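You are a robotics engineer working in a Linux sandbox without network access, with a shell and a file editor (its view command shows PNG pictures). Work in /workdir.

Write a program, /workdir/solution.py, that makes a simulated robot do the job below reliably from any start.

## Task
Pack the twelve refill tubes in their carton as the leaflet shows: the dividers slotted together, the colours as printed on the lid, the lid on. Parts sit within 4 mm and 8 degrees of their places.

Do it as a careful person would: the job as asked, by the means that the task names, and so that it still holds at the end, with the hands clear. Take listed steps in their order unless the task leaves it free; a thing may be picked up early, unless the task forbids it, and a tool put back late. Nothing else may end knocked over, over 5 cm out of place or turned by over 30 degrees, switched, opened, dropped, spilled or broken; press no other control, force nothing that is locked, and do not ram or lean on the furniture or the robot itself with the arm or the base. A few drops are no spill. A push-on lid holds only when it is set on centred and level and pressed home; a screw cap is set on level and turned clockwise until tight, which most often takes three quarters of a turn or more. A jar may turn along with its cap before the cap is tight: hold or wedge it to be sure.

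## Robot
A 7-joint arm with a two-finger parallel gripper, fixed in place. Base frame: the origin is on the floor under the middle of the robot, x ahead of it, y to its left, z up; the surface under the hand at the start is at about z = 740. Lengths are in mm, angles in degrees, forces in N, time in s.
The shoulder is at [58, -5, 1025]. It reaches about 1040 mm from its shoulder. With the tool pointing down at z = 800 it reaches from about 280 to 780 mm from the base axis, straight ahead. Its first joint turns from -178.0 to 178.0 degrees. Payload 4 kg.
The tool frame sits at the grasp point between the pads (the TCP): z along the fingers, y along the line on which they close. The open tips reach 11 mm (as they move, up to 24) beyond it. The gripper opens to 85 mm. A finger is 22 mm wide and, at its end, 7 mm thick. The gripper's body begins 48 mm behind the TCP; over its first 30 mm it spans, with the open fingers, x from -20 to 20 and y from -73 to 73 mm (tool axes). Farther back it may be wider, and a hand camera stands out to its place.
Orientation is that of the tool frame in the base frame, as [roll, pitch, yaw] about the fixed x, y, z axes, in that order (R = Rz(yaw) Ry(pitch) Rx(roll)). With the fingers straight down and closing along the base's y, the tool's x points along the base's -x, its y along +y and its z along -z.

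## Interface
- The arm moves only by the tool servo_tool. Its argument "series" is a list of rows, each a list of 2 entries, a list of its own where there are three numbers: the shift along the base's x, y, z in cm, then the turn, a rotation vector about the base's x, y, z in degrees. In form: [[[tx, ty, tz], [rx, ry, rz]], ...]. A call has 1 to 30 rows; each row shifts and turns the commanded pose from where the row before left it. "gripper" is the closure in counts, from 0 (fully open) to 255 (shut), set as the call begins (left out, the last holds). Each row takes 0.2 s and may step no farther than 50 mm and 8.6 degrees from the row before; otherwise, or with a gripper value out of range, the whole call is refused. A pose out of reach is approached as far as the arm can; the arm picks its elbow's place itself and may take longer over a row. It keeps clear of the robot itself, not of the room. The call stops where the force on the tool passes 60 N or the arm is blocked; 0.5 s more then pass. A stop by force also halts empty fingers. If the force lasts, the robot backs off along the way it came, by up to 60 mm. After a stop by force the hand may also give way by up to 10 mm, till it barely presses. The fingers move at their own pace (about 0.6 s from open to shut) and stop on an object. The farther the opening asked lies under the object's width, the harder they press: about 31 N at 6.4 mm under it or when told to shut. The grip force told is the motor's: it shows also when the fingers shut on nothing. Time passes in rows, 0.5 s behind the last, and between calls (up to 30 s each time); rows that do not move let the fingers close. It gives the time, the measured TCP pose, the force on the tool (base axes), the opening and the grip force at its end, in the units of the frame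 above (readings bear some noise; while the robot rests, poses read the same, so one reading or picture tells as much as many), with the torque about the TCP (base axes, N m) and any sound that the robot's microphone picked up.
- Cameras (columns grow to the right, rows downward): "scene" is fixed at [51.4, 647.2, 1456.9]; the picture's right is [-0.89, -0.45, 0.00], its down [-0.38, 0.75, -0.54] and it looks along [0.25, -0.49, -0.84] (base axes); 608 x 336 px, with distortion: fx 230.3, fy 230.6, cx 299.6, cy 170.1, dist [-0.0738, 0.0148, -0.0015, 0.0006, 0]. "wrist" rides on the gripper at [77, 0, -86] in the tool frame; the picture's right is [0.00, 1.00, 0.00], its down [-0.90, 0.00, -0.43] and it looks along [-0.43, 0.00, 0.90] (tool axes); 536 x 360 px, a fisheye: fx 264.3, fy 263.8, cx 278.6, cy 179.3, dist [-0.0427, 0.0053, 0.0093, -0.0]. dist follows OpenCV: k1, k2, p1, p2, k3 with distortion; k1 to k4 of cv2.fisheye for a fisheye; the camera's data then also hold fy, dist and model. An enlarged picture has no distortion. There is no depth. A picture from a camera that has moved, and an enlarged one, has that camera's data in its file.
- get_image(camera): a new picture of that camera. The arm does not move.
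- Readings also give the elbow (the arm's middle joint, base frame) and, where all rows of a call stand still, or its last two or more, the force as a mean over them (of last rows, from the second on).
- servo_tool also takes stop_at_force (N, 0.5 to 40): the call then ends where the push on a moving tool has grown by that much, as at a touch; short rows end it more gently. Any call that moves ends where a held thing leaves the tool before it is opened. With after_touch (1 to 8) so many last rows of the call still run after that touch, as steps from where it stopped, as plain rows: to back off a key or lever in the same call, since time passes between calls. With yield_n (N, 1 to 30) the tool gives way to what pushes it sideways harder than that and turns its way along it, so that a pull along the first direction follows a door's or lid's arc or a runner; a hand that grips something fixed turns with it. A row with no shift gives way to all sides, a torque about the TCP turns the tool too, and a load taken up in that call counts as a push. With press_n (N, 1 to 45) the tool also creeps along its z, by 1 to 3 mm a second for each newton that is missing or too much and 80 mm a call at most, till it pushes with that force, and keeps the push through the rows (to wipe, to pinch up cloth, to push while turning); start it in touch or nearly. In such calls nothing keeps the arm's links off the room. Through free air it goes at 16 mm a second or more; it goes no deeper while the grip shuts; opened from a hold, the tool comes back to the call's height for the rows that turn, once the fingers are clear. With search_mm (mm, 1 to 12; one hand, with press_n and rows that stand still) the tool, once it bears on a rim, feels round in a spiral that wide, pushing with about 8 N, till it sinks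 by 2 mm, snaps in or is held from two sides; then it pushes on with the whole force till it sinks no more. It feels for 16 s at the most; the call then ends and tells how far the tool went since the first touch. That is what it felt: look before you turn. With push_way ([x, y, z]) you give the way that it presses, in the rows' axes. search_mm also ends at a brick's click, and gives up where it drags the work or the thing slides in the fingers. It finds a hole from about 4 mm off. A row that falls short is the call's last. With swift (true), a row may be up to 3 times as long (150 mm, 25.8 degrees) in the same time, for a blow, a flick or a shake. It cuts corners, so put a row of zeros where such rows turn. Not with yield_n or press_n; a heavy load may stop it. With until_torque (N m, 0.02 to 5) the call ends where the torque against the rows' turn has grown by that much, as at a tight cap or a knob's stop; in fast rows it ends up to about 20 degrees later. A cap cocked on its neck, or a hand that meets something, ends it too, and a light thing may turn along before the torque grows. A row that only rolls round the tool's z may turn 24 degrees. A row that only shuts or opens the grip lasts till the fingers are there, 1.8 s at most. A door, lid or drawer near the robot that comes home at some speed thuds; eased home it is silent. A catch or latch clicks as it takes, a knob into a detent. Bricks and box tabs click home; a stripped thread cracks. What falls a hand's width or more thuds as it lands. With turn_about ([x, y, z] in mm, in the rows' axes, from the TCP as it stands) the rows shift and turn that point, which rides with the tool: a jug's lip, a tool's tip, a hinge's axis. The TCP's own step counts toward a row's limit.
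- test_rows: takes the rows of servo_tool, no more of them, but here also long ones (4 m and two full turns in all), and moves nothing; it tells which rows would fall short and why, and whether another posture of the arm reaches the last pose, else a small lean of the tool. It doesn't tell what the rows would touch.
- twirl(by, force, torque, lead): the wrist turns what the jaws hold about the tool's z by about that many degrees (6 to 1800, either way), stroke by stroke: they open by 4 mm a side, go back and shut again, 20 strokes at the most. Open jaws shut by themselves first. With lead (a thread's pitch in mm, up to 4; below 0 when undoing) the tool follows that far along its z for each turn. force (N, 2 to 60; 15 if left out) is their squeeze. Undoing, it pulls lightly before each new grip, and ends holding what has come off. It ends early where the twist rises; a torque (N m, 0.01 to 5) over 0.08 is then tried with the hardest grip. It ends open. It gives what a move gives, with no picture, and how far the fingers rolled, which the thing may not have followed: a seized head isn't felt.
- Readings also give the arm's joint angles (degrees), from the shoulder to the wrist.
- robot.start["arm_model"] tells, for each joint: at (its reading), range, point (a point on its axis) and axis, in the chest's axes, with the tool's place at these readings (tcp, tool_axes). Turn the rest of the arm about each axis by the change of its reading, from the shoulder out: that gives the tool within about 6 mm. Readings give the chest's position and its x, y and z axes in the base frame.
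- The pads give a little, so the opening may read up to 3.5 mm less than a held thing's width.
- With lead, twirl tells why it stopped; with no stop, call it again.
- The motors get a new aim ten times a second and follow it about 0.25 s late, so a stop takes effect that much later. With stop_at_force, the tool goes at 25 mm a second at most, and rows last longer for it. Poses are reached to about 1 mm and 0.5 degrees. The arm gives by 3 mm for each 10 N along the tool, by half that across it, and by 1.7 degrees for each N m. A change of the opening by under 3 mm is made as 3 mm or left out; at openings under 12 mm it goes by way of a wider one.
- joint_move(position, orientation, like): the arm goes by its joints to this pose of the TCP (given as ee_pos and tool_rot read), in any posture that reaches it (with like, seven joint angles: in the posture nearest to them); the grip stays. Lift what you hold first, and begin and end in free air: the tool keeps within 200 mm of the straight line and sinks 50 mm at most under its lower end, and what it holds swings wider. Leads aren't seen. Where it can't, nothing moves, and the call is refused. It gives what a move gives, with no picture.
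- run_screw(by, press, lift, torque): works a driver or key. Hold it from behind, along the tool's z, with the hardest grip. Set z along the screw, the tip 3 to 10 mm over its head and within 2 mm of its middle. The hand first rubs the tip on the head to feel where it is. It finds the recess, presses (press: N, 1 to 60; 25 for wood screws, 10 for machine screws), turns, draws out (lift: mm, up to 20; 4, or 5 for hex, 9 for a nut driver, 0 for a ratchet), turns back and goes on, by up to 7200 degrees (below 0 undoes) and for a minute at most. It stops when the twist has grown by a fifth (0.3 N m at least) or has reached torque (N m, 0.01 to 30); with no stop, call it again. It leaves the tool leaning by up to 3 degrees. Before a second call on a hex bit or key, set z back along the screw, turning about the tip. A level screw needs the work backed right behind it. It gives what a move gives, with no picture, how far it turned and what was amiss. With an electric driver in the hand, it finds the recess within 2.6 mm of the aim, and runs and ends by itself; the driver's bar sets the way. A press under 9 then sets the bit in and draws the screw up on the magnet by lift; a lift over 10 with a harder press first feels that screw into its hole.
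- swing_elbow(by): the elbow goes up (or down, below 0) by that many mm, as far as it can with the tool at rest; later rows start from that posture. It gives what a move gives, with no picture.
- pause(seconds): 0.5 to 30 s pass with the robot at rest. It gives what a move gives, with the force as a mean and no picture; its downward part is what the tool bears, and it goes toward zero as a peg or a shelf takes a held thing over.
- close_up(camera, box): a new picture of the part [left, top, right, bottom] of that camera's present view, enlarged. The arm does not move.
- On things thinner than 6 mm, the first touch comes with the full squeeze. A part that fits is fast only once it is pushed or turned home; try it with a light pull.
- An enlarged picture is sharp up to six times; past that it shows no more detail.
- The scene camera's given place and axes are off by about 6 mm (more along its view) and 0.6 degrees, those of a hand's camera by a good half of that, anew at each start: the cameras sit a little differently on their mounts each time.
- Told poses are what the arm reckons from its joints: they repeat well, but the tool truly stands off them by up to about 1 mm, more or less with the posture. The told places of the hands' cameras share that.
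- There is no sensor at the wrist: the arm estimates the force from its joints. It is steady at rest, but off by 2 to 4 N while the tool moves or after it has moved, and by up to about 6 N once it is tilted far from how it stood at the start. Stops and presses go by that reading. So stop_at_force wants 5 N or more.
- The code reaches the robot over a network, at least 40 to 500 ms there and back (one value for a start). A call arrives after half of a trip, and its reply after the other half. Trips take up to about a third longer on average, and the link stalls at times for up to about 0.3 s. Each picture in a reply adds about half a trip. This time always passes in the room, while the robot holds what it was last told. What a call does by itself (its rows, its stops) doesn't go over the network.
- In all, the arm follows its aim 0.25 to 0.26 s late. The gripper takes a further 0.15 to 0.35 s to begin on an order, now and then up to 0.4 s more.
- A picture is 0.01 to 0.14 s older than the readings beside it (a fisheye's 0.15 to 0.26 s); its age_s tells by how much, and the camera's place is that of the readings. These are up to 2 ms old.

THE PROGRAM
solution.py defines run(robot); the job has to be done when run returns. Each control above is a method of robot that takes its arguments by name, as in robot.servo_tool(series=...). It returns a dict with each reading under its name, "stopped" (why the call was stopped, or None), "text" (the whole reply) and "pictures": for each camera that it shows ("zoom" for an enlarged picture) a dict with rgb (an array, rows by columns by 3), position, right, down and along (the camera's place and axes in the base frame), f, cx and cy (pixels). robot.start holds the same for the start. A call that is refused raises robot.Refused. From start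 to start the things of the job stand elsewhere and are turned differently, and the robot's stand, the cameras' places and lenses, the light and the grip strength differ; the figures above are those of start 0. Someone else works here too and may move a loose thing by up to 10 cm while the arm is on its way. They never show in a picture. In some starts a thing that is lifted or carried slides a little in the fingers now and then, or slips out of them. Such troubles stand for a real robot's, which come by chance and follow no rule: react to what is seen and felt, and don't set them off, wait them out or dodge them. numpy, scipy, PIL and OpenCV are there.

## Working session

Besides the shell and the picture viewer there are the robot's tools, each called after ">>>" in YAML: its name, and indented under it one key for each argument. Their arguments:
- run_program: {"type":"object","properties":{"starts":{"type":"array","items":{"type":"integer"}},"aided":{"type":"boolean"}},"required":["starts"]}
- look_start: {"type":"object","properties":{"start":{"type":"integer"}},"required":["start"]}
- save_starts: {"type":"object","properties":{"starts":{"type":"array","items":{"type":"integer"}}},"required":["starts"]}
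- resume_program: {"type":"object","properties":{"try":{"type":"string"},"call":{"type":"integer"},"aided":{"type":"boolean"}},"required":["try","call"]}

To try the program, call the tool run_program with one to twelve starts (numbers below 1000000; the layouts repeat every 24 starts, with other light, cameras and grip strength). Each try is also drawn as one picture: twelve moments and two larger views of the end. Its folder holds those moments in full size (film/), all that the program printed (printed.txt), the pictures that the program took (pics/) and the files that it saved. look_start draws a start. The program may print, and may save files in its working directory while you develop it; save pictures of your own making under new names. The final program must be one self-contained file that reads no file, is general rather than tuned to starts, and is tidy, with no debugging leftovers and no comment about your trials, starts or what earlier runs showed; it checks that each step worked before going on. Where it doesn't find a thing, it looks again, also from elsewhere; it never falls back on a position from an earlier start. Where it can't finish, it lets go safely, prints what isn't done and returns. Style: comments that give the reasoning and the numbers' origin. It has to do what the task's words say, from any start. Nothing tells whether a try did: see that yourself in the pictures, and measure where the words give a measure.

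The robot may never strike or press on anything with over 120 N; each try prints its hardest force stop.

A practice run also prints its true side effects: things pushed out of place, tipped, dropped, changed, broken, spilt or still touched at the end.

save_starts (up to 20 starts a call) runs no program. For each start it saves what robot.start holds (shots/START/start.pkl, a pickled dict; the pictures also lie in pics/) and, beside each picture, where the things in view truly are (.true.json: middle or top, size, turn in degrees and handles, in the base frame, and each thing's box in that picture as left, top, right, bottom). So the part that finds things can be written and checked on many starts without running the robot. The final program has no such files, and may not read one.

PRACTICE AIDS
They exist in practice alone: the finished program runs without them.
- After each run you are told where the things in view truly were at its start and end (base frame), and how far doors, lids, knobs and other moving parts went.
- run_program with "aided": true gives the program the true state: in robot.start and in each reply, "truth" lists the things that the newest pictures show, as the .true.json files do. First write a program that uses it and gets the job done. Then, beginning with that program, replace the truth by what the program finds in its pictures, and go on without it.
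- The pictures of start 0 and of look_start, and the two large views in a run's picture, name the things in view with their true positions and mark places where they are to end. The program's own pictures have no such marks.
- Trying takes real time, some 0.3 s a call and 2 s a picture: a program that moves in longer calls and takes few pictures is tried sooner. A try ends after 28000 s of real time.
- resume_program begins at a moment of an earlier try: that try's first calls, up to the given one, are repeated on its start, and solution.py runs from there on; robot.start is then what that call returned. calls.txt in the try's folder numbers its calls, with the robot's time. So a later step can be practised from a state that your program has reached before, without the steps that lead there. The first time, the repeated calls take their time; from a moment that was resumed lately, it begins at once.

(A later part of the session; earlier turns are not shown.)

View /workdir/runs/062_start126/film.png

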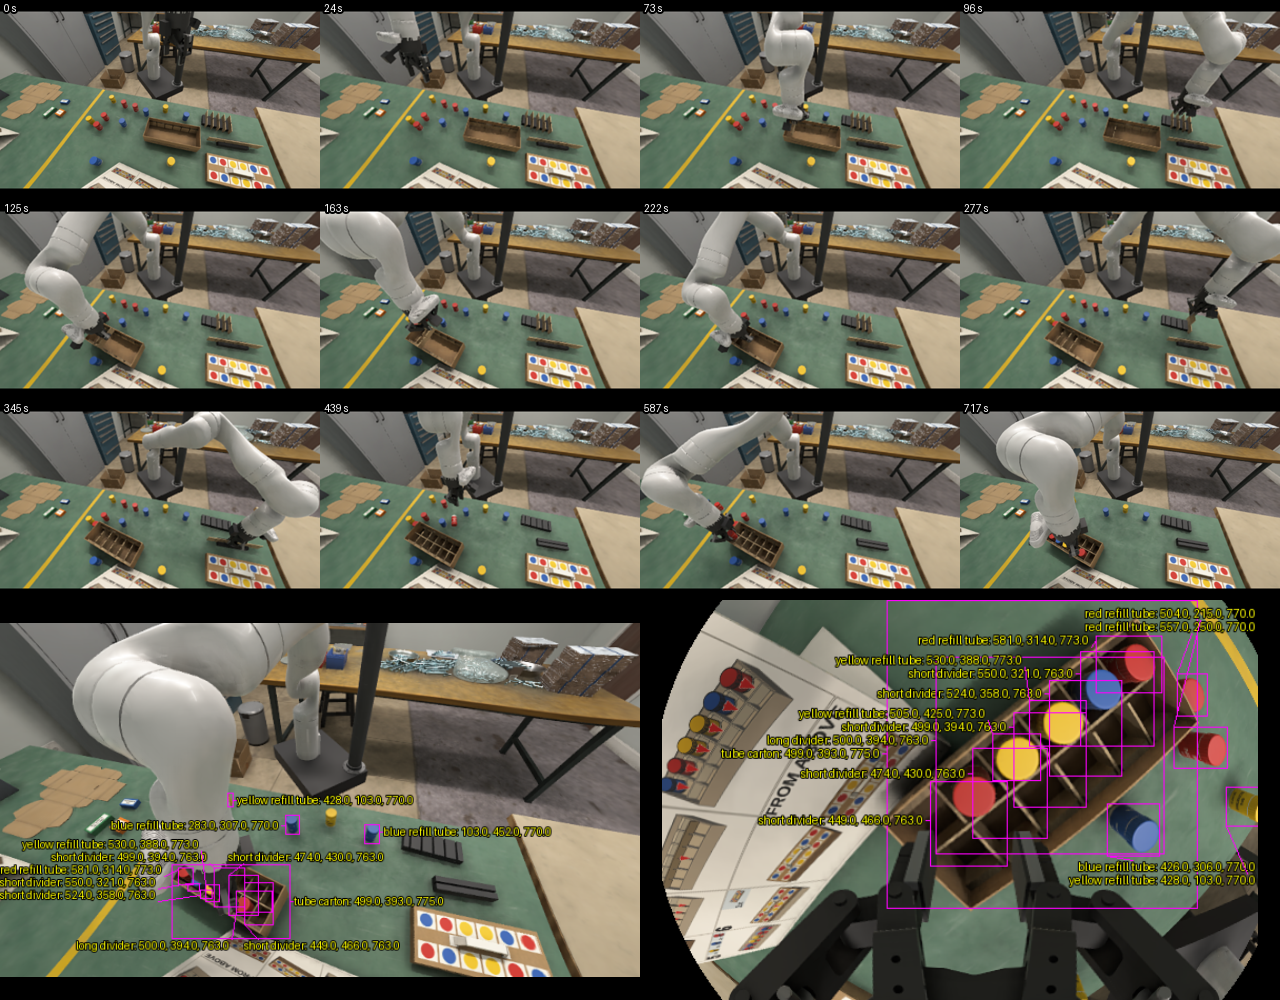

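```bash
cd /workdir/dev; python3 ends.py 062_start126:50,55,60,62 >/dev/null; python3 tr.py 062_start126 'short div' 44 63 | cut -c1-260; cd ..; grep -n "def " src/i_parts.py src/k_job.py src/j_bench.py src/h_arm.py | cut -c1-120
```

```text
46 (-74,620,770 y41 t0 z750-790) (-53,596,770 y41 t0 z750-790) (-32,572,770 y41 t0 z750-790) (-11,548,770 y41 t0 z750-790) (297,436,763 y47 t0 z743-783)
50 (264,466,862 y47 t0 z842-882)
55 (518,366,862 y30 t9 z835-890) (543,322,763 y34 t0 z743-783)
60 (517,367,815 y30 t8 z788-842) (546,323,763 y35 t0 z743-783)
62 (516,368,815 y29 t9 z788-842) (546,324,763 y35 t0 z743-783)
src/i_parts.py:11:    def __init__(self, pose, width, spread, release):
src/i_parts.py:15:    def at(self, pose):
src/i_parts.py:18:    def down_to(self, z):
src/i_parts.py:24:def pinch(at, openings, lean, across=0.0, beyond=0.0):
src/i_parts.py:33:def spun(pose, angle):
src/i_parts.py:37:def stands(pose):
src/i_parts.py:47:    def __init__(self, bench):
src/i_parts.py:50:    def free(self, pose):
src/i_parts.py:53:    def match(self, sights, guess, free=None):
src/i_parts.py:63:    def best_match(self, sights, guesses, free=None):
src/i_parts.py:66:    def confirm(self, sights, guess, free=None):
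src/i_parts.py:71:    def has_left(self, sight):
src/i_parts.py:80:    def note(self, pose):
src/i_parts.py:87:    def now(self):
src/i_parts.py:90:    def corners(self, pose=None, margin=0.0):
src/i_parts.py:93:    def covers(self, point):
src/i_parts.py:106:    def plausible(agree, visible):
src/i_parts.py:111:    def search(self, sights, plan):
src/i_parts.py:123:    def has_left(self, sight):
src/i_parts.py:131:    def hides(self, points, eye):
src/i_parts.py:138:    def fills(self, points):
src/i_parts.py:153:    def search(self, sights, plan):
src/i_parts.py:163:    def __init__(self, bench, half_length, half_width):
src/i_parts.py:169:    def dividers(self):
src/i_parts.py:172:    def refresh(self, sights):
src/i_parts.py:186:    def search(self, sights, plan):
src/i_parts.py:207:    def turns(self, pose):
src/i_parts.py:211:    def settled(self, grip):
src/i_parts.py:215:    def depth_to_spare(self, grip):
src/i_parts.py:219:    def approach(self, pose, grip):
src/i_parts.py:223:    def is_ready(self):
src/i_parts.py:226:    def steady(self):
src/i_parts.py:230:    def astray(self):
src/i_parts.py:234:    def rank(self, place):
src/i_parts.py:238:    def off(self, place):
src/i_parts.py:241:    def sits(self, place):
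src/i_parts.py:244:    def tops(self):
src/i_parts.py:248:    def strokes(self, shift):
src/i_parts.py:255:    def pushes(self):
src/i_parts.py:259:    def asides(self):
src/i_parts.py:263:    def in_hand(self, sight, believed):
src/i_parts.py:267:    def face_shown(self, eyes):
src/i_parts.py:270:    def trials(self, sight, random, count=8000):
src/i_parts.py:283:    def lookalikes(self):
src/i_parts.py:286:    def at_rest(self, sights, pose):
src/i_parts.py:290:    def bared(self, sight):
src/i_parts.py:295:    def grounded(self, pose, within):
src/i_parts.py:300:    def search_fallen(self, sights, look_round):
src/i_parts.py:305:    def search_places(self, sights):
src/i_parts.py:311:    def search_anyhow(self, sights, look_round):
src/i_parts.py:331:    def likeness(self, sights, pose):
src/i_parts.py:344:    def __init__(self, bench, rack, half_length, slot):
src/i_parts.py:357:    def outline(self, sight, pose):
src/i_parts.py:363:    def confirm(self, sights, guess, free=None):
src/i_parts.py:371:    def plausible(agree, visible):
src/i_parts.py:375:    def racked(self):
src/i_parts.py:381:    def note(self, pose):
src/i_parts.py:393:    def in_slot(self):
src/i_parts.py:396:    def is_ready(self):
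src/i_parts.py:399:    def steady(self):
src/i_parts.py:402:    def astray(self):
src/i_parts.py:405:    def search(self, sights, plan):
src/i_parts.py:413:    def search_fallen(self, sights, look_round):
src/i_parts.py:418:    def lookalikes(self):
src/i_parts.py:422:    def bared(self, sight):
src/i_parts.py:432:    def probes(self, eyes):
src/i_parts.py:441:    def face_shown(self, eyes):
src/i_parts.py:444:    def at_rest(self, sights, pose):
src/i_parts.py:462:    def grips(self, pose):
src/i_parts.py:475:    def odd_grips(self):
src/i_parts.py:497:    def tops(self):
src/i_parts.py:501:    def pushes(self):
src/i_parts.py:504:    def settled(self, grip):
src/i_parts.py:512:    def depth_to_spare(self, grip):
src/i_parts.py:516:    def approach(self, pose, grip):
src/i_parts.py:522:    def clear_of_all(self, poses):
src/i_parts.py:527:    def asides(self):
src/i_parts.py:536:    def rests(self):
src/i_parts.py:559:    def __init__(self, bench, colour):
src/i_parts.py:563:    def free(self, pose):
src/i_parts.py:566:    def outline(self, sight, pose):
src/i_parts.py:573:    def plausible(agree, visible):
src/i_parts.py:579:    def search(self, sights, plan):
src/i_parts.py:612:    def surely_stands(self, sights, pose):
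src/i_parts.py:617:    def in_hand(self, sight, believed):
src/i_parts.py:622:    def note(self, pose):
src/i_parts.py:626:    def lookalikes(self):
src/i_parts.py:629:    def probes(self, eyes):
src/i_parts.py:634:    def at_rest(self, sights, pose):
src/i_parts.py:639:    def turns(self, pose):
src/i_parts.py:642:    def grips(self, pose):
src/i_parts.py:656:    def settled(self, grip):
src/i_parts.py:661:    def rank(self, place):
src/i_parts.py:665:    def tops(self):
src/i_parts.py:668:    def strokes(self, shift):
src/i_parts.py:679:    def rests(self):
src/i_parts.py:701:    def plausible(agree, visible):
src/i_parts.py:706:    def free(self, pose):
src/i_parts.py:709:    def search(self, sights, plan):
src/i_parts.py:719:    def is_ready(self):
src/i_parts.py:722:    def steady(self):
src/i_parts.py:725:    def sits(self, place):
src/i_parts.py:728:    def approach(self, pose, grip):
src/i_parts.py:731:    def tops(self):
src/i_parts.py:736:    def pushes(self):
src/i_parts.py:740:    def in_hand(self, sight, believed):
src/i_parts.py:749:    def trials(self, sight, random, count=30):
src/i_parts.py:762:    def probes(self, eyes):
src/i_parts.py:767:    def turns(self, pose):
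src/i_parts.py:771:    def grips(self, pose):
src/i_parts.py:779:    def rests(self):
src/k_job.py:18:    def __init__(self, robot):
src/k_job.py:26:    def holds(self, grip):
src/k_job.py:30:    def load(self):
src/k_job.py:34:    def check_hold(self):
src/k_job.py:42:    def travel(self, goal, exactly=True):
src/k_job.py:63:    def untangle(self):
src/k_job.py:76:    def feel(self, *goals, force=8):
src/k_job.py:87:    def rise(self, back=UP):
src/k_job.py:95:    def let_go(self, pose):
src/k_job.py:105:    def look(self):
src/k_job.py:111:    def past_load(self, sight):
src/k_job.py:115:    def overview(self, radius, azimuth):
src/k_job.py:119:    def look_round(self, point, wider=0.0):
src/k_job.py:130:    def watch_tubes(self, sights, point):
src/k_job.py:137:    def sweep(self, thing):
src/k_job.py:153:    def find(self, thing):
src/k_job.py:166:    def work_azimuth(self):
src/k_job.py:175:    def survey(self):
src/k_job.py:205:    def choose(self, parts, place):
src/k_job.py:228:    def dislodge(self, part):
src/k_job.py:236:        def drag():
src/k_job.py:245:    def shove(self, part):
src/k_job.py:255:    def slide(self, part, shift):
src/k_job.py:277:    def take(self, part, grip):
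src/k_job.py:317:    def aim(self, part, place):
src/k_job.py:344:    def put(self, part, place):
src/k_job.py:372:    def tamp(self, pose, grip):
src/k_job.py:379:    def set_down(self):
src/k_job.py:403:    def install(self, parts, place):
src/k_job.py:432:    def inspect(self):
src/k_job.py:447:    def pack(self):
src/k_job.py:470:    def withdraw(self):
src/k_job.py:484:def run(robot):
src/j_bench.py:8:    def __init__(self, reach):
src/j_bench.py:20:    def forget_mishaps(self):
src/j_bench.py:24:    def loose(self, colour=None):
src/j_bench.py:27:    def packed_at(self, place):
src/j_bench.py:30:    def obstacles(self, *without):
src/j_bench.py:36:    def note_mat(self, sights, plan):
src/j_bench.py:43:    def inset(self, points):
src/j_bench.py:47:    def free_spots(self, part, count=4):
src/j_bench.py:56:    def room(self, tool, opening, points):
src/j_bench.py:64:    def skyline(self, *without):
src/j_bench.py:70:    def raised(self, tool, opening, part=None, grip=None):
src/j_bench.py:78:    def lifted(self, tool, opening):
src/j_bench.py:82:    def strain(self, *tools):
src/j_bench.py:92:    def way_in(self, part, pose, grip):
src/j_bench.py:98:    def around(self, part):
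src/j_bench.py:102:    def best_take(self, part, pose, grip, points, limit):
src/j_bench.py:123:    def best_put(self, part, grip, targets, drop, limit=np.inf):
src/j_bench.py:133:            def fits(height):
src/j_bench.py:141:    def plan(self, part, pose, targets, drop):
src/j_bench.py:156:    def rests(self, part):
src/j_bench.py:165:    def frees(self, part, shift):
src/j_bench.py:174:    def best_touch(self, part, shift):
src/j_bench.py:191:    def gap_after(self, part, shift, points):
src/j_bench.py:199:    def on_rack(self, part):
src/j_bench.py:202:    def ways_out(self, part):
src/j_bench.py:215:    def best_shove(self, part):
src/j_bench.py:242:    def gap_to_all(self, opening):
src/j_bench.py:248:        def gap(tool):
src/j_bench.py:253:    def outlook(self, radius, azimuth):
src/j_bench.py:261:    def viewpoint(self, sights):
src/j_bench.py:266:        def cost(shift):
src/j_bench.py:275:    def way_across(self, arm, start, end):
src/j_bench.py:280:        def detour(tool, inward, upward):
src/h_arm.py:7:    def __init__(self, start):
src/h_arm.py:17:    def polar(self, p):
src/h_arm.py:21:    def point(self, radius, azimuth, z):
src/h_arm.py:24:    def posture(self, tool):
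src/h_arm.py:36:    def elbow_height(self, tool):
src/h_arm.py:42:    def allows(self, tool, spare=8.0):
src/h_arm.py:53:    def __init__(self, robot):
src/h_arm.py:59:    def tool(self):
src/h_arm.py:64:    def opening(self):
src/h_arm.py:68:    def tangled(self):
src/h_arm.py:74:    def way(self, start, goal, step=40.0, arc=True):
src/h_arm.py:97:    def follow(self, poses, rest=1, **options):
src/h_arm.py:110:    def straight(self, goal, step=30.0, **options):
src/h_arm.py:113:    def raise_elbow(self):
src/h_arm.py:118:    def unwind(self, tool):
src/h_arm.py:127:    def grip(self, opening):
```

View /workdir/tmp/a.png

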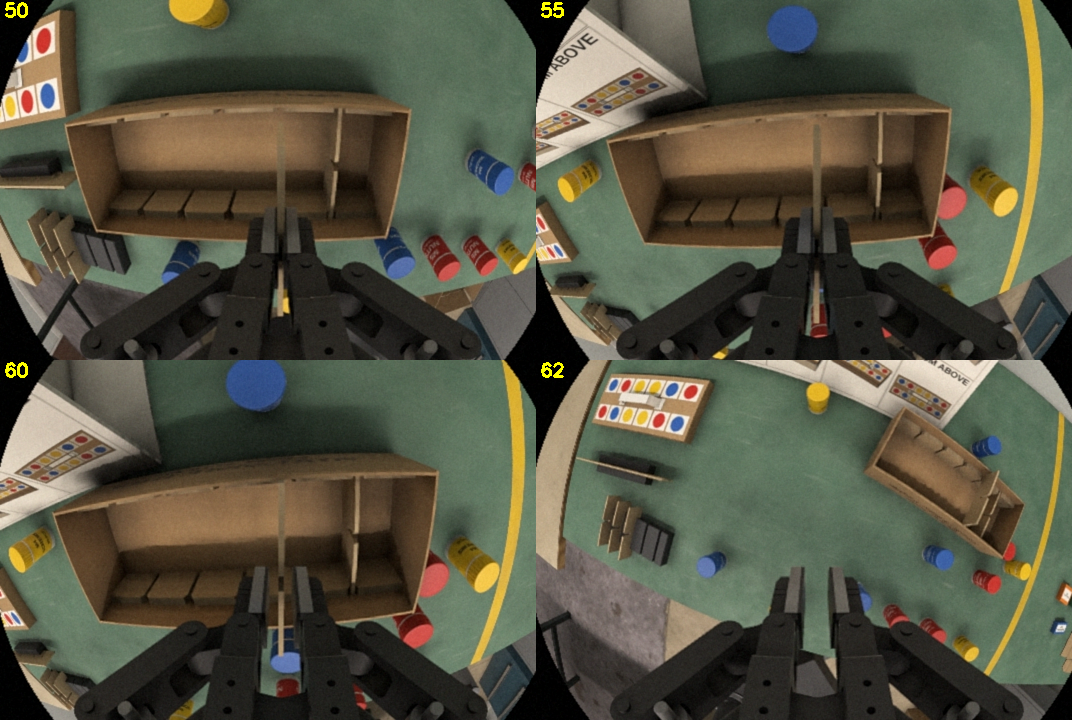

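```bash
cd /workdir; cat src/b_const.py; sed -n 1,135p src/k_job.py
```

```text
# ---------------------------------------------------------------- the parts, measured

TABLE = 740.0                           # as the task gives it; the survey measures it
COLOURS = ("red", "blue", "yellow")
PITCH = 44.0                            # between grooves, between cells, between the lid's dots
CARTON = np.array([133.0, 53.0, 70.0])  # half length, half width, height
RIM = np.array([131.5, 51.5])           # the middle of the wall's cut edge
FLOOR = 3.0                             # the carton's floor over the table
ROW = 22.25                             # a row of cells from the carton's middle
SHORT, LONG = 50.0, 129.5               # half lengths of the dividers
DIVIDER_HEIGHT, DIVIDER_THICKNESS = 40.0, 3.0
NOTCH = 20.0                            # how deep the dividers are slotted
RACK_HEIGHT, RACK_PITCH = 24.0, 32.0    # the dividers' holders, and the spacing of their slots
RACKED = 50.0                           # a racked divider's top over the table
TUBE_RADIUS, TUBE_HEIGHT = 16.0, 60.0   # the cap is the widest part
BODY_RADIUS, LABEL = 14.8, 7.2          # under the cap; the coloured label begins this high
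LID = np.array([136.5, 57.0, 27.0])     # half length, half width, height
DOT_ROW, DOT_RADIUS = 30.8, 13.75       # the printed dots
BAR = np.array([41.0, 9.0, 27.0])       # the handle: half length, half width, top over the lid's
CAMERA = np.array([76.9, 0.0, -86.3])   # the wrist camera's told place in the tool frame
MAT = np.array([95.0, 122.0, 108.0])    # the table's green mat in neutral light
LEAFLET = np.array([210.0, 297.0, 27.0])  # an A3 sheet: half width, slant height, lean back in degrees


# ---------------------------------------------------------------- the job

class Trouble(Exception):
    """A step went wrong in a way that looking and trying again may mend."""


class Impasse(Exception):
    """Nothing is left to try."""


class Packer:
    # Overviews as (radius from the shoulder, azimuth from the carton): a near and a far ring, then the fringe.
    OVERVIEWS = ((430, 0), (430, 40), (540, 35), (540, 0), (540, -35), (430, -40))
    FRINGE = ((470, -20), (470, 20), (470, -65), (470, 60), (620, -35), (620, 30), (380, -75), (380, 70))

    def __init__(self, robot):
        self.robot, self.arm = robot, Arm(robot)
        self.reach = self.arm.reach
        self.bench = Bench(self.reach)
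        self.mount, self.mat = np.zeros(6), None

    # ---- moving

    def holds(self, grip):
        """The pads give, and a tube that hangs by its cap's edge reads thinner still."""
        return max(grip.width - 7, 1.2) < self.arm.opening < grip.width + 5

    def load(self):
        """Where the held part is taken to be."""
        return self.arm.tool * self.bench.grip.inverse()

    def check_hold(self):
        """The fingers close up on a part that slips out, and the move ends there."""
        bench, part = self.bench, self.bench.held
        if part and not self.holds(bench.grip):
            part.pose, part.lost = self.load(), True
            bench.held = bench.grip = None
            raise Trouble(f"the {part.name} slipped out of the fingers")

    def travel(self, goal, exactly=True):
        """Up, across and down to the goal; for a look, wherever the arm gets to will do."""
        bench, arm = self.bench, self.arm
        for attempt in range(3):
            if attempt == 2 or arm.tangled:
                self.untangle()
            start, end = (bench.lifted(tool, arm.opening) for tool in (arm.tool, goal))
            poses = bench.way_across(arm, start, end)
            if start.p[2] > arm.tool.p[2] + 1:
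                poses = arm.way(arm.tool, start, 20.0, arc=False) + poses
            if end.p[2] > goal.p[2] + 1:
                poses += arm.way(end, goal, arc=False)
            arrived = arm.follow(poses)
            self.check_hold()
            if not arrived and np.linalg.norm(arm.last["contact_force"]) > 20 or "force" in str(arm.last["stopped"]):
                bench.headroom = TUBE_HEIGHT    # nothing that can fall on the carton stands higher
            arm.raise_elbow()
            if arrived or attempt and not exactly:
                return
        raise Trouble("the arm did not get through: " + str(arm.last["stopped"] or "out of reach"))

    def untangle(self):
        """Brings the joints back to the posture that Reach reckons with. A joint move strays by up to 200 mm
        and sinks by up to 50, so it begins near the robot and 60 mm over the leaflet's top."""
        arm, (radius, azimuth) = self.arm, self.reach.polar(self.arm.tool.p)
        LOG('UNTANGLE')
        self.rise()
        arm.straight(Pose(self.reach.point(min(radius, 540), azimuth, self.bench.table + 325), arm.tool.R))
        if arm.tool.p[2] > self.bench.table + 300:
            outlook = self.bench.outlook(540, np.clip(azimuth, -70, 70))
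            arm.follow(arm.way(arm.tool, outlook))
            arm.unwind(outlook)
        self.check_hold()

    def feel(self, *goals, force=8):
        """Lines up over the first goal and feels its way through them at 20 mm/s; gives how far short it ended.
        8 N is clear of the 4 N by which the force reading strays."""
        arm = self.arm
        arm.straight(Pose((*goals[0].p[:2], arm.tool.p[2]), goals[0].R))
        self.check_hold()
        legs = zip((arm.tool,) + goals, goals)
        arm.follow([pose for start, end in legs for pose in arm.way(start, end, 4.0, arc=False)], stop_at_force=force)
        self.check_hold()
        return float(np.linalg.norm(arm.tool.p - goals[-1].p))

    def rise(self, back=UP):
        """Backs off 20 mm, then goes up to where it passes over everything."""
        arm = self.arm
        clear = arm.tool.shifted(20 * back)
        arm.follow(arm.way(arm.tool, clear, 10.0, arc=False)
                   + arm.way(clear, self.bench.lifted(clear, arm.opening), 15.0, arc=False))
        self.check_hold()

    def let_go(self, pose):
        """Opens just enough, and leaves the part to be looked at in the pose it was meant to have."""
        bench, part, grip = self.bench, self.bench.held, self.bench.grip
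        self.arm.grip(grip.release)
        bench.held = bench.grip = None
        part.pose, part.known = pose, False
        self.rise(part.approach(pose, grip))

    # ---- looking

    def look(self):
        picture = self.robot.get_image(camera="wrist")["pictures"]["wrist"]
        sight = Sight(picture, self.arm.tool, self.arm.opening, self.mat).remount(self.mount)
        self.mat = sight.mat
        return sight

    def past_load(self, sight):
        part = self.bench.held
        return sight.without([self.load()(1.05 * box_corners(*part.body[0]))]) if part else sight

    def overview(self, radius, azimuth):
        self.travel(self.bench.outlook(radius, azimuth), exactly=False)
        return self.past_load(self.look())

    def look_round(self, point, wider=0.0):
        """Three close sights of a point, from its left, its front and its right."""
        radius, azimuth = self.reach.polar(point)
        sights = []
        for side, lean, back in ((-1, 0, 30), (0, 20, 50 + 2 * wider), (1, 0, 30)):
            spot = self.reach.point(np.clip(radius - back, 370, 640 - back), azimuth, self.bench.table + 185)
            axes = hand_axes(azimuth + 80 * side, lean, azimuth)
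            self.travel(Pose(spot + side * wider * heading(azimuth + 90), axes), exactly=False)
            sights.append(self.look())
        return sights

    def watch_tubes(self, sights, point):
        """Brings the loose tubes round a point up to date, for they may have been moved into the way."""
        plan = Plan(point, 130)
        for colour in COLOURS:
            for tube in self.bench.loose(colour)[:1]:
                tube.search(sights, plan)
```

```bash
cd /workdir; sed -n 135,492p src/k_job.py
```

```text
                tube.search(sights, plan)

    def sweep(self, thing):
        """Sights in which to look for a thing, and the point they are about: from over its last place, from
        close by if it fell, and then from ever farther overviews."""
        azimuth = self.reach.polar(self.bench.carton.pose.p)[1]
        spots, sights = [(radius, azimuth + by) for radius, by in self.FRINGE + self.OVERVIEWS], []
        if thing.pose:
            radius, toward = self.reach.polar(thing.pose.p)
            spots.sort(key=lambda spot: np.linalg.norm(self.reach.point(spot[0] + 90, spot[1], 0) - thing.pose.p))
            spots[:0] = [(min(radius - 60, 620), toward + by) for by in (-7, 7)]
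        if thing.lost:
            yield self.look_round(thing.pose.p, 45), thing.pose.p
        for radius, toward in spots:
            sights.append(self.overview(radius, toward))
            if len(sights) > 1 or not thing.lost:
                yield sights[-4:], self.reach.point(radius + 130, toward, 0)

    def find(self, thing):
        """A part that is not found as it should stand is taken to have fallen, and the round is made once more."""
        thing.lost = thing.lost or isinstance(thing, Part) and thing.pose is not None and not thing.is_ready()
        for _ in range(2):
            for sights, middle in self.sweep(thing):
                thing.search(sights, Plan(middle, 450, 2.5))
                if thing.lost:
                    thing.search_fallen(sights[-3:], self.look_round)
                if thing.known:
                    return
            thing.lost = isinstance(thing, Part) and thing.pose is not None
        raise Impasse(f"the {thing.name} was not found")

    def work_azimuth(self):
        """Which way the red and blue things on the mat lie in the scene camera's picture."""
        scene = Sight(self.robot.start["pictures"]["scene"])
        on_mat = cv2.blur(scene.fields["mat"], (25, 25)) > 0.3
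        rows, columns = np.nonzero(on_mat & (np.maximum(scene.fields["red"], scene.fields["blue"]) > 0.7))
        polar = map(self.reach.polar, scene.on_level(np.column_stack([columns, rows]), TABLE + TUBE_HEIGHT / 2))
        near = [azimuth for radius, azimuth in polar if 300 < radius < 950 and abs(azimuth) < 110]
        return float(np.percentile(near, 75) if len(near) > 20 else self.reach.polar(self.arm.tool.p)[1])

    def survey(self):
        """Finds the carton, calibrates the camera on it, and finds everything round it."""
        bench, carton = self.bench, self.bench.carton
        sights = []
        for azimuth in self.work_azimuth() + np.array([0, 35, -35, 70, -70, 105, -105]):
            sights.append(self.overview(470, azimuth))
            carton.search(sights, Plan(self.reach.point(600, azimuth, 0), 450, 2.5))
            if carton.known:
                break
        else:
            raise Impasse("the carton was not found")
        azimuth = self.reach.polar(carton.pose.p)[1]
        sights += [self.overview(radius, azimuth + by) for radius, by in self.OVERVIEWS]
        middle = self.reach.point(600, azimuth, 0)
        bench.leaflet.search(sights, Plan(middle, 500, 4.0))
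        sights += self.look_round(carton.pose.p)
        self.mount, carton.pose = calibrate(sights, carton.pose)
        bench.table = carton.pose.p[2]
        sights = [sight.remount(self.mount) for sight in sights]
        LOG('mount', self.mount, carton.pose, fit(sights, carton_outline, carton.pose)[1:])
        plan = Plan(middle, 600, 2.5)
        bench.note_mat(sights, plan)
        for thing in [bench.lid, *bench.racks] + bench.tubes[::4]:
            thing.search(sights, plan)
        LOG('unknown', [part.name for part in bench.parts if not part.known])
        if not bench.lid.known:
            self.find(bench.lid)

    # ---- taking and putting

    def choose(self, parts, place):
        """A part and a grip for it, and whether it can go straight to the place or has to be set down on the way.
        Parts that have gone astray come first. One that cannot be taken is moved to where that may go better:
        at once if it is in the carton, else when there is no other."""
        bench = self.bench
        known = sorted((part for part in parts if part.known), key=lambda part: part.rank(place))
        inside = [part for part in known if bench.carton.covers(part.corners().mean(0))]
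        for group, stuck in (([part for part in known if part.astray()], inside), (known, known)):
            for part in group:
                grip = part.is_ready() and bench.plan(part, part.pose, [bench.carton.pose * place], part.drop)
                if grip:
                    return part, grip, True
            for part in group:
                for targets, drop in bench.rests(part) if bench.frees(part, np.zeros(3)) else ():
                    grip = bench.plan(part, part.pose, targets, drop)
                    if grip:
                        return part, grip, False
            for part in stuck:
                if self.dislodge(part):
                    part.known, part.lost = False, not part.steady()
                    raise Trouble(f"the {part.name} could not be taken where it lay")
        raise Impasse(f"there is no way to take the {parts[0].name}")

    def dislodge(self, part):
        """Moves a part that cannot be taken; False if that cannot be done either. A drag slips on a sloping
        part and takes along the light rack under one, so there a push is tried first. What did not shift it
        the last time comes last."""
        bench, centre = self.bench, part.corners().mean(0)
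        if isinstance(part, Tube) and part.is_ready() or isinstance(part, Divider) and part.racked:
            return False

        def drag():
            return any(self.slide(part, shift) for shift in bench.ways_out(part))

        face = part.pose.R[:, np.ptp(part.body[0], axis=0).argmin()]
        sloping = abs(face[2]) < 0.95 or bench.on_rack(part)
        in_vain = sum(np.linalg.norm(centre - earlier) < 8 for earlier in bench.stuck)
        bench.stuck.append(centre)
        return self.shove(part) or drag() if (sloping + in_vain) % 2 else drag() or self.shove(part)

    def shove(self, part):
        """Pushes a part with the shut fingertips; False if the hand has no way there."""
        path = self.bench.best_shove(part)
        if path:
            self.arm.grip(0)
            self.travel(self.bench.raised(path[0], 0))
            self.feel(*path)
            self.rise(unit(4 * UP + unit(path[0].p - path[1].p)))
        return bool(path)

    def slide(self, part, shift):
        """Drags a part along with the shut fingertips resting on it; False if the hand has no way there."""
        bench, arm = self.bench, self.arm
        touch, stroke = bench.best_touch(part, shift)
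        LOG('SLIDE', part.name, shift, stroke, touch, touch and lean_and_yaw(touch.R))
        if not touch:
            return False
        arm.grip(0)
        self.travel(bench.raised(touch, 0))
        if self.feel(touch.shifted(UP)) < 6:
            start = arm.tool.p
            arm.follow([arm.tool] * 4, press_n=7, push_way=[0, 0, -1])
            # The press and the friction each put the arm up to 2 mm off, which the next stroke makes up for.
            for _ in range(4):
                rest = (start + stroke - arm.tool.p) * (1, 1, 0)
                if np.linalg.norm(rest) < 0.7 or np.linalg.norm(arm.last["contact_force"]) > 20:
                    break
                arm.straight(arm.tool.shifted(rest), step=4.0, press_n=7, push_way=[0, 0, -1])
            part.pose = part.pose.shifted((arm.tool.p - start) * (1, 1, 0))
        self.rise()
        return True

    def take(self, part, grip):
        """Looks at the part from above and again between the fingers, and closes them."""
        bench, arm = self.bench, self.arm
        if abs(arm.opening - grip.spread) > 2:
            arm.grip(grip.spread)
        self.travel(bench.way_in(part, part.pose, grip)[0])
        sights, expected = [self.look()], part.pose
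        self.watch_tubes(sights, expected.p)
        if part.is_ready():
            part.note(part.confirm(sights, part.pose))
        if not part.known or apart(part.pose, expected) > 10:
            part.lost = not (part.known or part.steady())
            raise Trouble(f"the {part.name} was not where it had been seen")
        _, near, tool = bench.way_in(part, part.pose, grip)
        if bench.room(tool, grip.spread, bench.around(part)) < -0.5:
            raise Trouble(f"something stood too near the {part.name}")
        # The height of a part that lies on another is less sure, so the fingers go on by 2.5 mm or till they touch.
        extra = 0.0 if part.is_ready() else np.clip(lowest(hand_boxes(grip.width), tool) - bench.table, 0, 2.5)
        short = self.feel(near, tool.shifted(extra * unit(tool.p - near.p))) - extra
        if 3 < short < part.depth_to_spare(grip):
            arm.straight(arm.tool.shifted(UP * 4))
            short = 0.0
        if short > 3 or part.is_ready() and part.has_left(self.look()):
            fault = f"the {part.name} was not between the fingers"
        else:
            arm.grip(0)
            if self.holds(grip):
                bench.held, bench.grip, part.known = part, part.settled(grip.at(part.pose.inverse() * arm.tool)), False
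                for other in bench.parts:
                    if other.known and not other.is_ready() and clearance(part.body, part.pose, other.pose(other.shape)) < 10:
                        other.known = False     # it may have leaned on this one
                self.rise(part.approach(part.pose, grip))
                return
            fault = f"the fingers closed to {arm.opening:.0f} mm on the {part.name}"
            arm.grip(grip.spread)
        bench.misses.append(tool)
        part.known = False
        self.rise(part.approach(part.pose, grip))
        raise Trouble(fault)

    def aim(self, part, place):
        """Brings the held part near its place, and looks at both. Gives the pose that it is to have, and how
        far short of that the fingers have to let go."""
        bench, carton = self.bench, self.bench.carton
        for _ in range(4):
            if not carton.known:
                self.find(carton)
            _, target, height = bench.best_put(part, bench.grip, [carton.pose * place], part.drop)
            if not target:
                raise Trouble(f"there is no way to put the {part.name} in as it is held")
            sights, expected, grip = [], carton.pose, bench.grip
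            for _ in range(3):
                self.travel(bench.viewpoint(sights) if sights else bench.raised(target * grip, grip.width, part, grip))
                sight = self.look()
                LOG('HELD', self.robot.n, part.name, self.load())
                seen = part.in_hand(sight, self.load())
                if seen:
                    LOG('in hand', self.load().local(seen.p), turn_of(self.load().R.T @ seen.R))
                    bench.grip = grip.at(seen.inverse() * self.arm.tool)
                sights.append(self.past_load(sight))
                carton.note(carton.confirm(sights, expected))
                if carton.known:
                    break
            if carton.known and apart(carton.pose, expected) < 8 and apart(bench.grip, grip) < 8:
                return carton.pose * expected.inverse() * target, height
        raise Trouble("the carton was not where it had been seen")

    def put(self, part, place):
        """Lowers the part into its place, lets go if it got there, and looks where it is."""
        bench, arm, carton = self.bench, self.arm, self.bench.carton
        target, height = self.aim(part, place)
        grip, goal = bench.grip, target * bench.grip
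        # Aiming 1.5 mm low makes sure that a part which can reach the floor does.
        self.feel(goal.shifted(UP * (height or -1.5)))
        left = arm.tool.p[2] - goal.p[2]
        LOG('left', part.name, height, left)
        arrived = left < part.leeway
        if arrived and part is bench.lid:
            # Pressed home with 25 N, under which the arm gives 7.5 mm; if it goes all the way, nothing is under it.
            arrived = not arm.straight(goal.shifted(-UP * 14), step=2.0, stop_at_force=25)
            self.check_hold()
            part.pressed = arrived
        elif arrived:
            arrived = not carton.has_left(self.past_load(self.look()))
        if not arrived:
            carton.known = False
            self.rise()
            raise Trouble(f"the {part.name} missed its place, {left:.0f} mm short of home")
        self.let_go(target)
        if isinstance(part, Divider) and left > 3:
            self.tamp(target, grip)
        part.note(part.confirm([self.look()], target, FREE if part is bench.lid else None))
        part.lost = not part.known
        LOG('placed', part.known and (carton.pose * place).local(part.pose.p))

    def tamp(self, pose, grip):
        """Follows a divider that was let go early down with one of the shut fingertips."""
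        self.arm.grip(0)
        left = self.feel(pose * Grip(grip.shifted((0, 3.5, 0)), 0, 0, 0).down_to(-2), force=15)
        LOG('tamped', left)
        self.rise()

    def set_down(self):
        """Puts the held part on the best of its resting places, else where it was taken."""
        bench, part, grip = self.bench, self.bench.held, self.bench.grip
        options = (bench.best_put(part, grip, targets, drop) for targets, drop in bench.rests(part))
        _, target, height = next((option for option in options if option[1]), (0, part.pose, 0.0))
        LOG('SET DOWN', part.name, target, height)
        self.travel(bench.raised(target * grip, grip.width, part, grip))
        sights = [self.past_load(self.look())]
        self.watch_tubes(sights, target.p)
        rack = next((rack for rack in bench.racks if rack.pose and clearance(rack.body, rack.pose, target(part.shape)) < 4), None)
        if rack:
            seat = rack.pose.inverse() * target
            rack.refresh(sights)
            if apart(rack.pose * seat, target) > 25:
                raise Trouble("the rack was not where it had been seen")
            target = rack.pose * seat
        if part is not bench.lid and clearance(part.body, target, bench.obstacles(rack)) < -1.2:
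            raise Trouble(f"the spot for the {part.name} was taken")
        left = self.feel((target * grip).shifted(UP * (height or -1.5)))
        LOG('left', left)
        self.let_go(target)
        part.note(part.confirm([self.look()], target) if part.is_ready() else None)
        part.lost = not part.known

    def install(self, parts, place):
        """Brings one of these parts to the place; after a mishap it takes stock and goes on from there."""
        bench = self.bench
        if bench.packed_at(place):
            return
        parts = [part for part in parts if not part.packed]
        for _ in range(20):
            try:
                if bench.held:
                    self.set_down()
                # A falling part may have shifted the carton; a fallen lid may hide it, and is taken up first.
                if bench.lid not in parts and (not bench.carton.known or any(part.lost for part in parts)):
                    self.find(bench.carton)
                for part in parts:
                    if not part.known and (part.pose or not any(other.known for other in parts)):
                        self.find(part)
                    if part.sits(place):
                        part.packed, part.place = True, place
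                        bench.forget_mishaps()
                        return
                part, grip, direct = self.choose(parts, place)
                LOG('TAKE', part.name, part.pose, direct)
                self.take(part, grip)
                if direct:
                    self.put(part, place)
            except Trouble as trouble:
                print("Again:", trouble)
        raise Impasse(f"a {parts[0].name} would not go in")

    def inspect(self):
        """Looks at all tubes before the lid hides them, and gives those that stand off the middle of their cells.
        2.5 mm leaves 1.5 of the task's 4 to the camera's error."""
        bench, carton = self.bench, self.bench.carton
        sights = self.look_round(carton.pose.p)
        carton.note(carton.confirm(sights, carton.pose))
        if not carton.known:
            self.find(carton)
            sights = self.look_round(carton.pose.p)
        for tube in bench.tubes:
            tube.note(tube.confirm(sights, tube.now()))
            tube.packed = tube.sits(tube.place)
        LOG('inspect', [np.round(tube.off(tube.place)[:2], 1).tolist() if tube.known else None for tube in bench.tubes])
        return [tube for tube in bench.tubes if tube.packed and np.linalg.norm(tube.off(tube.place)) > 2.5]

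    def pack(self):
        """In the leaflet's order: short dividers, long divider, back row, front row, lid."""
        bench = self.bench
        self.survey()
        for parts in (bench.dividers[:-1], bench.dividers[-1:]):
            for place in parts[0].places:
                self.install(parts, place)
        away = bench.carton.pose.R[:, 1] @ (bench.carton.pose.p - self.reach.shoulder)
        cells = sorted(zip(Tube.places, bench.lid.colours), key=lambda cell: -away * cell[0].p[1])
        for rounds_left in (3, 2, 1, 0):
            for place, colour in cells:
                self.install(bench.loose(colour), place)
            askew = self.inspect()
            if not rounds_left or not askew and not bench.loose():
                break
            for tube in askew:
                self.slide(tube, (tube.now().p - tube.pose.p) * (1, 1, 0))
        if bench.loose():
            raise Impasse("the tubes would not stay in their cells")
        for tube in askew:
            print(f"Not done: a {tube.name} stays {np.linalg.norm(tube.off(tube.place)):.1f} mm off the middle of its cell")
        self.install([bench.lid], Lid.places[0])

    def withdraw(self):
        """Sets down what is still held, if need be on whatever is under it, and takes the hand well clear."""
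        bench = self.bench
        for _ in range(3):
            if bench.held:
                with suppress(Trouble):
                    self.set_down()
        if bench.held:
            self.feel(self.arm.tool.shifted(UP * (bench.table - lowest(bench.held.body, self.load()))))
            self.let_go(self.load())
        self.rise()
        self.arm.straight(self.arm.tool.shifted(UP * 40))


def run(robot):
    packer = Packer(robot)
    for step in (packer.pack, packer.withdraw):
        try:
            step()
        except (Trouble, Impasse, robot.Refused) as reason:
            print("Stopped:", reason)
    left = [part.name for part in packer.bench.parts if not part.packed]
    print("Not packed: " + ", ".join(left) if left else "Packed.")
```

```bash
cd /workdir; sed -n 40,160p src/i_parts.py; cat src/g_things.py | sed -n 1,110p
```

```text
class Thing:
    """`pose` is where it was last seen and `known` whether it is taken to be there still. In its own
    frame, `shape` is points on it and `body` a box round it."""
    pose = None
    known = packed = lost = False

    def __init__(self, bench):
        self.bench = bench

    def free(self, pose):
        return FLAT

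    def match(self, sights, guess, free=None):
        """Fits it in the three nearest sights; gives what `fit` gives."""
        sights = sorted((s for s in sights if s.sees(guess(self.shape[::5])).mean() > 0.1),
                        key=lambda s: np.linalg.norm(s.pose.p - guess.p))[:3] or sights[:1]
        # The first search spans 5 mm to each side, which is less than the way to any like edge.
        span = np.clip(5 * sights[0].focal[0] / np.linalg.norm(sights[0].pose.p - guess.p), 4, 10)
        pose, agree, visible = fit(sights, self.outline, guess, free or self.free(guess), (span, 4, 2))
        LOG('  fit', self.name, guess.local(pose.p), turn_of(guess.R.T @ pose.R), agree, visible, self.plausible(agree, visible))
        return pose, agree, visible

    def best_match(self, sights, guesses, free=None):
        return max((self.match(sights, guess, free) for guess in guesses), key=lambda match: match[1].sum())

    def confirm(self, sights, guess, free=None):
        """The pose fitted from a guess; None if the sights do not bear it out."""
        pose, agree, visible = self.match(sights, guess, free)
        return pose if self.plausible(agree, visible) else None

    def has_left(self, sight):
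        """Whether a picture from close by, which may show little of it, speaks against its pose."""
        far = np.linalg.norm(self.pose.p - sight.pose.p)
        before = [tube.corners() for tube in self.bench.loose() if tube.known and np.linalg.norm(tube.pose.p - sight.pose.p) < far]
        pose, agree, visible = self.match([sight.without(before)], self.pose)
        if self.plausible(agree, visible):
            return np.linalg.norm(pose.p - self.pose.p) > 4
        return visible.sum() >= 15 and agree.sum() < 0.35 * visible.sum()

    def note(self, pose):
        """Takes a new pose, the same way round as before, or None for 'not there'."""
        self.known = pose is not None
        if pose:
            self.pose = spun(pose, 180) if self.pose and pose.R[:, 0] @ self.pose.R[:, 0] < 0 else pose
            self.lost = False

    def now(self):
        return self.bench.carton.pose * self.place if self.packed else self.pose

    def corners(self, pose=None, margin=0.0):
        return (pose or self.now())(box_corners(self.body[0, 0] - margin, self.body[0, 1] + margin))

    def covers(self, point):
        return self.pose is not None and bool((np.abs(self.pose.local(point)) < self.body[0, 1])[:2].all())


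class Carton(Thing):
    name = "carton"
    outline = staticmethod(carton_outline)
    body = np.array([[CARTON * (-1, -1, 0), CARTON]])
    shape = np.vstack([rectangle(RIM[0] + d, RIM[1] + d, CARTON[2], 3) for d in (-1, 1.5)]
                      + [rectangle(*RIM, z, 6) for z in (58, 45, 30, 15)]
                      + [line((-130, v, FLOOR + DIVIDER_HEIGHT), (130, v, FLOOR + DIVIDER_HEIGHT)) for v in (-43, 43)])

    @staticmethod
    def plausible(agree, visible):
        """A side and an end fix it; a rim in front of a lit wall may not show."""
        sharp = agree >= np.maximum(7, 0.5 * visible)
        return agree.sum() >= max(25, 0.55 * visible.sum()) and sharp[:2].any() and sharp[2:].any()

    def search(self, sights, plan):
        """At first the camera is not calibrated, so each sight is tried alone and at any distance. Later a
        divider can pass for an end, so both ends have to show."""
        guess, score = search_carton(sights, plan, self.bench.table)
        LOG('search carton', guess, score)
        if self.pose:
            pose, agree, visible = self.best_match(sights, [self.pose, guess])
            self.note(pose if self.plausible(agree, visible) and agree[2:].min() >= 10 else None)
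        elif score > 0.15:
            pose = next(filter(None, (self.confirm([sight], guess, LEVEL) for sight in sights[::-1])), None)
            self.note(pose and Pose((*pose.p[:2], guess.p[2]), pose.R))

    def has_left(self, sight):
        """From so near the rim may be too dim to trace, but the mat must not show within it."""
        inside = self.pose(sheet_of(*RIM - 8, CARTON[2]))
        mat = sample(sight.fields["mat"], sight.project(inside))[sight.sees(inside)]
        pose = self.confirm([sight], self.pose)
        LOG('has left', len(mat), mat.sum() / max(len(mat), 1))
        return np.linalg.norm(pose.p - self.pose.p) > 4 if pose else mat.sum() > 0.08 * len(mat)

    def hides(self, points, eye):
        """Whether the way from each point to the eye passes a wall before it has risen to the rim."""
        points, eye = self.pose.local(points), self.pose.local(eye)
        rise = (eye - points) * np.maximum(CARTON[2] - points[..., 2:], 0) / np.maximum(eye[2] - points[..., 2:], 1)
        foot, middle, top = ((np.abs(points + share * rise)[..., :2] < RIM).all(-1) for share in (0, 0.5, 1))
        return (foot != middle) | (foot != top)

    def fills(self, points):
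        """Whether each point is within 3 mm of a wall's face, or in a packed divider."""
        local = self.pose.local(points)
        filled = (np.abs((RIM - np.abs(local[..., :2])).min(-1)) < 4.5) & (local[..., 2] < CARTON[2])
        for divider in self.bench.dividers:
            if divider.packed:
                own = divider.place.local(local)
                filled |= ((divider.body[0, 0] - 2 * ACROSS < own) & (own < divider.body[0, 1] + 2 * ACROSS)).all(-1)
        return filled


class Leaflet(Thing):
    shape = (sheet_of(LEAFLET[0] + 5, LEAFLET[1] / 2, 0, 12) + (0, LEAFLET[1] / 2, 0)) @ turn((90 - LEAFLET[2], 0, 0)).T
    body = np.array([[shape.min(0), shape.max(0)]])

    def search(self, sights, plan):
        bench = self.bench
        pose, score = search_leaflet(sights, plan, bench.table, bench.reach.polar(bench.carton.pose.p)[1])
        LOG('search leaflet', pose, score)
        self.note(pose if score > 0.5 else None)


class Rack(Thing):


# ---------------------------------------------------------------- the things
# The carton's frame is on the table under its middle; a divider's and a lid's in the middle of the top;
# a tube's in its centre. x runs along the length, z is up.

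def line(start, end, step=4.0):
    start, end = np.array(start, float), np.array(end, float)
    return np.linspace(start, end, int(np.linalg.norm(end - start) / step) + 1)


def rectangle(half_length, half_width, z, step=4.0):
    corners = [(-half_length, -half_width, z), (half_length, -half_width, z),
               (half_length, half_width, z), (-half_length, half_width, z)]
    return np.vstack([line(corners[i - 1], corners[i], step) for i in range(4)])


def sheet_of(half_length, half_width, z=0.0, step=6.0):
    return np.vstack([line((-half_length, v, z), (half_length, v, z), step)
                      for v in np.linspace(-half_width, half_width, int(2 * half_width / step) + 1)])


def carton_outline(sight=None, pose=None):
    (u, v), z = RIM, CARTON[2]
    return ([Edges("light", line((5 - u, s * v, z), (u - 5, s * v, z), 6), (1, 0, 0), (0, s, 0), 1.1) for s in (-1, 1)]
            + [Edges("light", line((s * u, 4 - v, z), (s * u, v - 4, z)), (0, 1, 0), (s, 0, 0), 1.1) for s in (-1, 1)])


def search_carton(sights, plan, table):
    z = table + CARTON[2]
    edges = plan.cut_edges(sights, z)
    filled = 1 - np.maximum(plan.colour(sights, z, "mat", 0.3), plan.colour(sights, z, "white"))
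    near_mat = cv2.dilate(plan.colour(sights, table, "mat", 0.3), np.ones((15, 15)))
    walls = [e.points for e in carton_outline()]
    sides, ends, inside = np.vstack(walls[:2]), np.vstack(walls[2:]), sheet_of(*RIM - 6)
    around = np.vstack(walls) * (1.2, 1.5, 0)
    return plan.best(lambda yaw: (plan.mean_under(edges, sides, yaw) + plan.mean_under(edges, ends, yaw)) / 2
                     * plan.mean_under(filled, inside, yaw) ** 3 * plan.mean_under(near_mat, around, yaw),
                     np.arange(0, 180, 2.5), table)


def calibrate(sights, carton):
    """The wrist camera's true seat on its mount, and the carton's pose and so the table's height, from
    the rim in all sights: views from opposite sides tell a camera's error from the carton's place."""
    mount = np.zeros(6)
    for span in (8, 5, 3, 2):
        traces = [(sight, edges.trace(sight.remount(mount), carton, span))
                  for sight in sights for edges in carton_outline()]

        def residuals(x):
            moved = carton.nudged(six_of(x[6:], LEVEL))
            return np.concatenate([misses(sight, moved, traced, sight.told.nudged(x[:6])) for sight, traced in traces]
                                  + [x[:3] / 20, x[3:6] / 2, x[6:] / 50])
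        x = least_squares(residuals, np.append(mount, np.zeros(4)), loss="cauchy", f_scale=span / 5).x
        mount, carton = x[:6], carton.nudged(six_of(x[6:], LEVEL))
    return mount, carton


def divider_outline(half_length):
    """Of a standing one: the top edge as a bright line, in two halves, and its two ends."""
    return ([Edges("light", line((s * 8, 0, 0), (s * (half_length - 3), 0, 0), 3), (1, 0, 0), (0, 1, 0), 1.5)
             for s in (-1, 1)]
            + [Edges("light", line((s * half_length, -0.4, 0), (s * half_length, 0.4, 0), 0.2), (0, 1, 0), (s, 0, 0))
               for s in (-1, 1)])


def borders(half_length, step):
    """A divider's four edges in its middle plane, as (points, along, out)."""
    x, z = half_length, -DIVIDER_HEIGHT
    return ([(line((4 - x, 0, at), (x - 4, 0, at), step), ALONG, s * UP) for at, s in ((0, 1), (z, -1))]
            + [(line((s * x, 0, -4), (s * x, 0, z + 4), 0.75 * step), UP, s * ALONG) for s in (-1, 1)])


def plate_outline(half_length, sight, pose, carton):
    """Of a fallen one: its silhouette, which is the far face's border where a cut edge shows, else the near one's."""
    eye, edges = pose.local(sight.pose.p), []
    for points, along, out in borders(half_length, 4):
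        face = -ACROSS * np.sign(eye[1] * (eye - points[0]) @ out)
        beyond = pose(points + 4 * out)
        points = points[sight.sees(beyond) & ~carton.hides(beyond, sight.pose.p)]
        edges.append(Edges("lit plate", points + face * DIVIDER_THICKNESS / 2, along, out + face))
    return edges


def search_dividers(sights, plan, table, half_length, offsets, yaws, others):
    """A rack with dividers at these offsets across it, away from the other things' (pose, half sizes)."""
    z = table + RACKED
    edges = plan.cut_edges(sights, z)
    dark = plan.colour(sights, table + 15, "dark")
    mat = plan.colour(sights, z, "mat", 0.5)
    for pose, half in others:
        edges[plan.within(pose, half[0] + 8, half[1] + 8)] = 0
    tops = np.vstack([line((-half_length, v, 0), (half_length, v, 0), 2) for v in offsets])
    beyond = np.vstack([line((s * (half_length + 5), v, 0), (s * (half_length + 25), v, 0), 2)
                        for v in offsets for s in (-1, 1)])
    rack = np.vstack([sheet_of(half_length / 2, 14) + (0, v, 0) for v in offsets])
    return plan.best(lambda yaw: (plan.mean_under(edges, tops, yaw) - 0.3 * plan.mean_under(edges, beyond, yaw))
                     * ramp(plan.mean_under(dark, rack, yaw), -0.1, 0.2)
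                     * ramp(plan.mean_under(mat, beyond, yaw), -0.2, 0.4), yaws, z)


def search_rack(sights, plan, table, half, on_table):
    """An empty rack: its footprint is where a sight shows dark grey both at its top's height and at its foot's.
    Beside the table the robot's stand looks the same."""
    def read(sight, pixels):
        return np.minimum(sample(sight.fields["grey"], pixels), sample(sight.fields["grey"], plan.pixels(sight, table)))
    grey = plan.layer(sights, table + RACK_HEIGHT, read, 0.5) * on_table
    inside, around = rectangle(*half - 2.5, 0), rectangle(*half + 4, 0)
    return plan.best(lambda yaw: plan.mean_under(grey, inside, yaw) - plan.mean_under(grey, around, yaw),
                     np.arange(0, 180, 1.5), table + RACKED)
```

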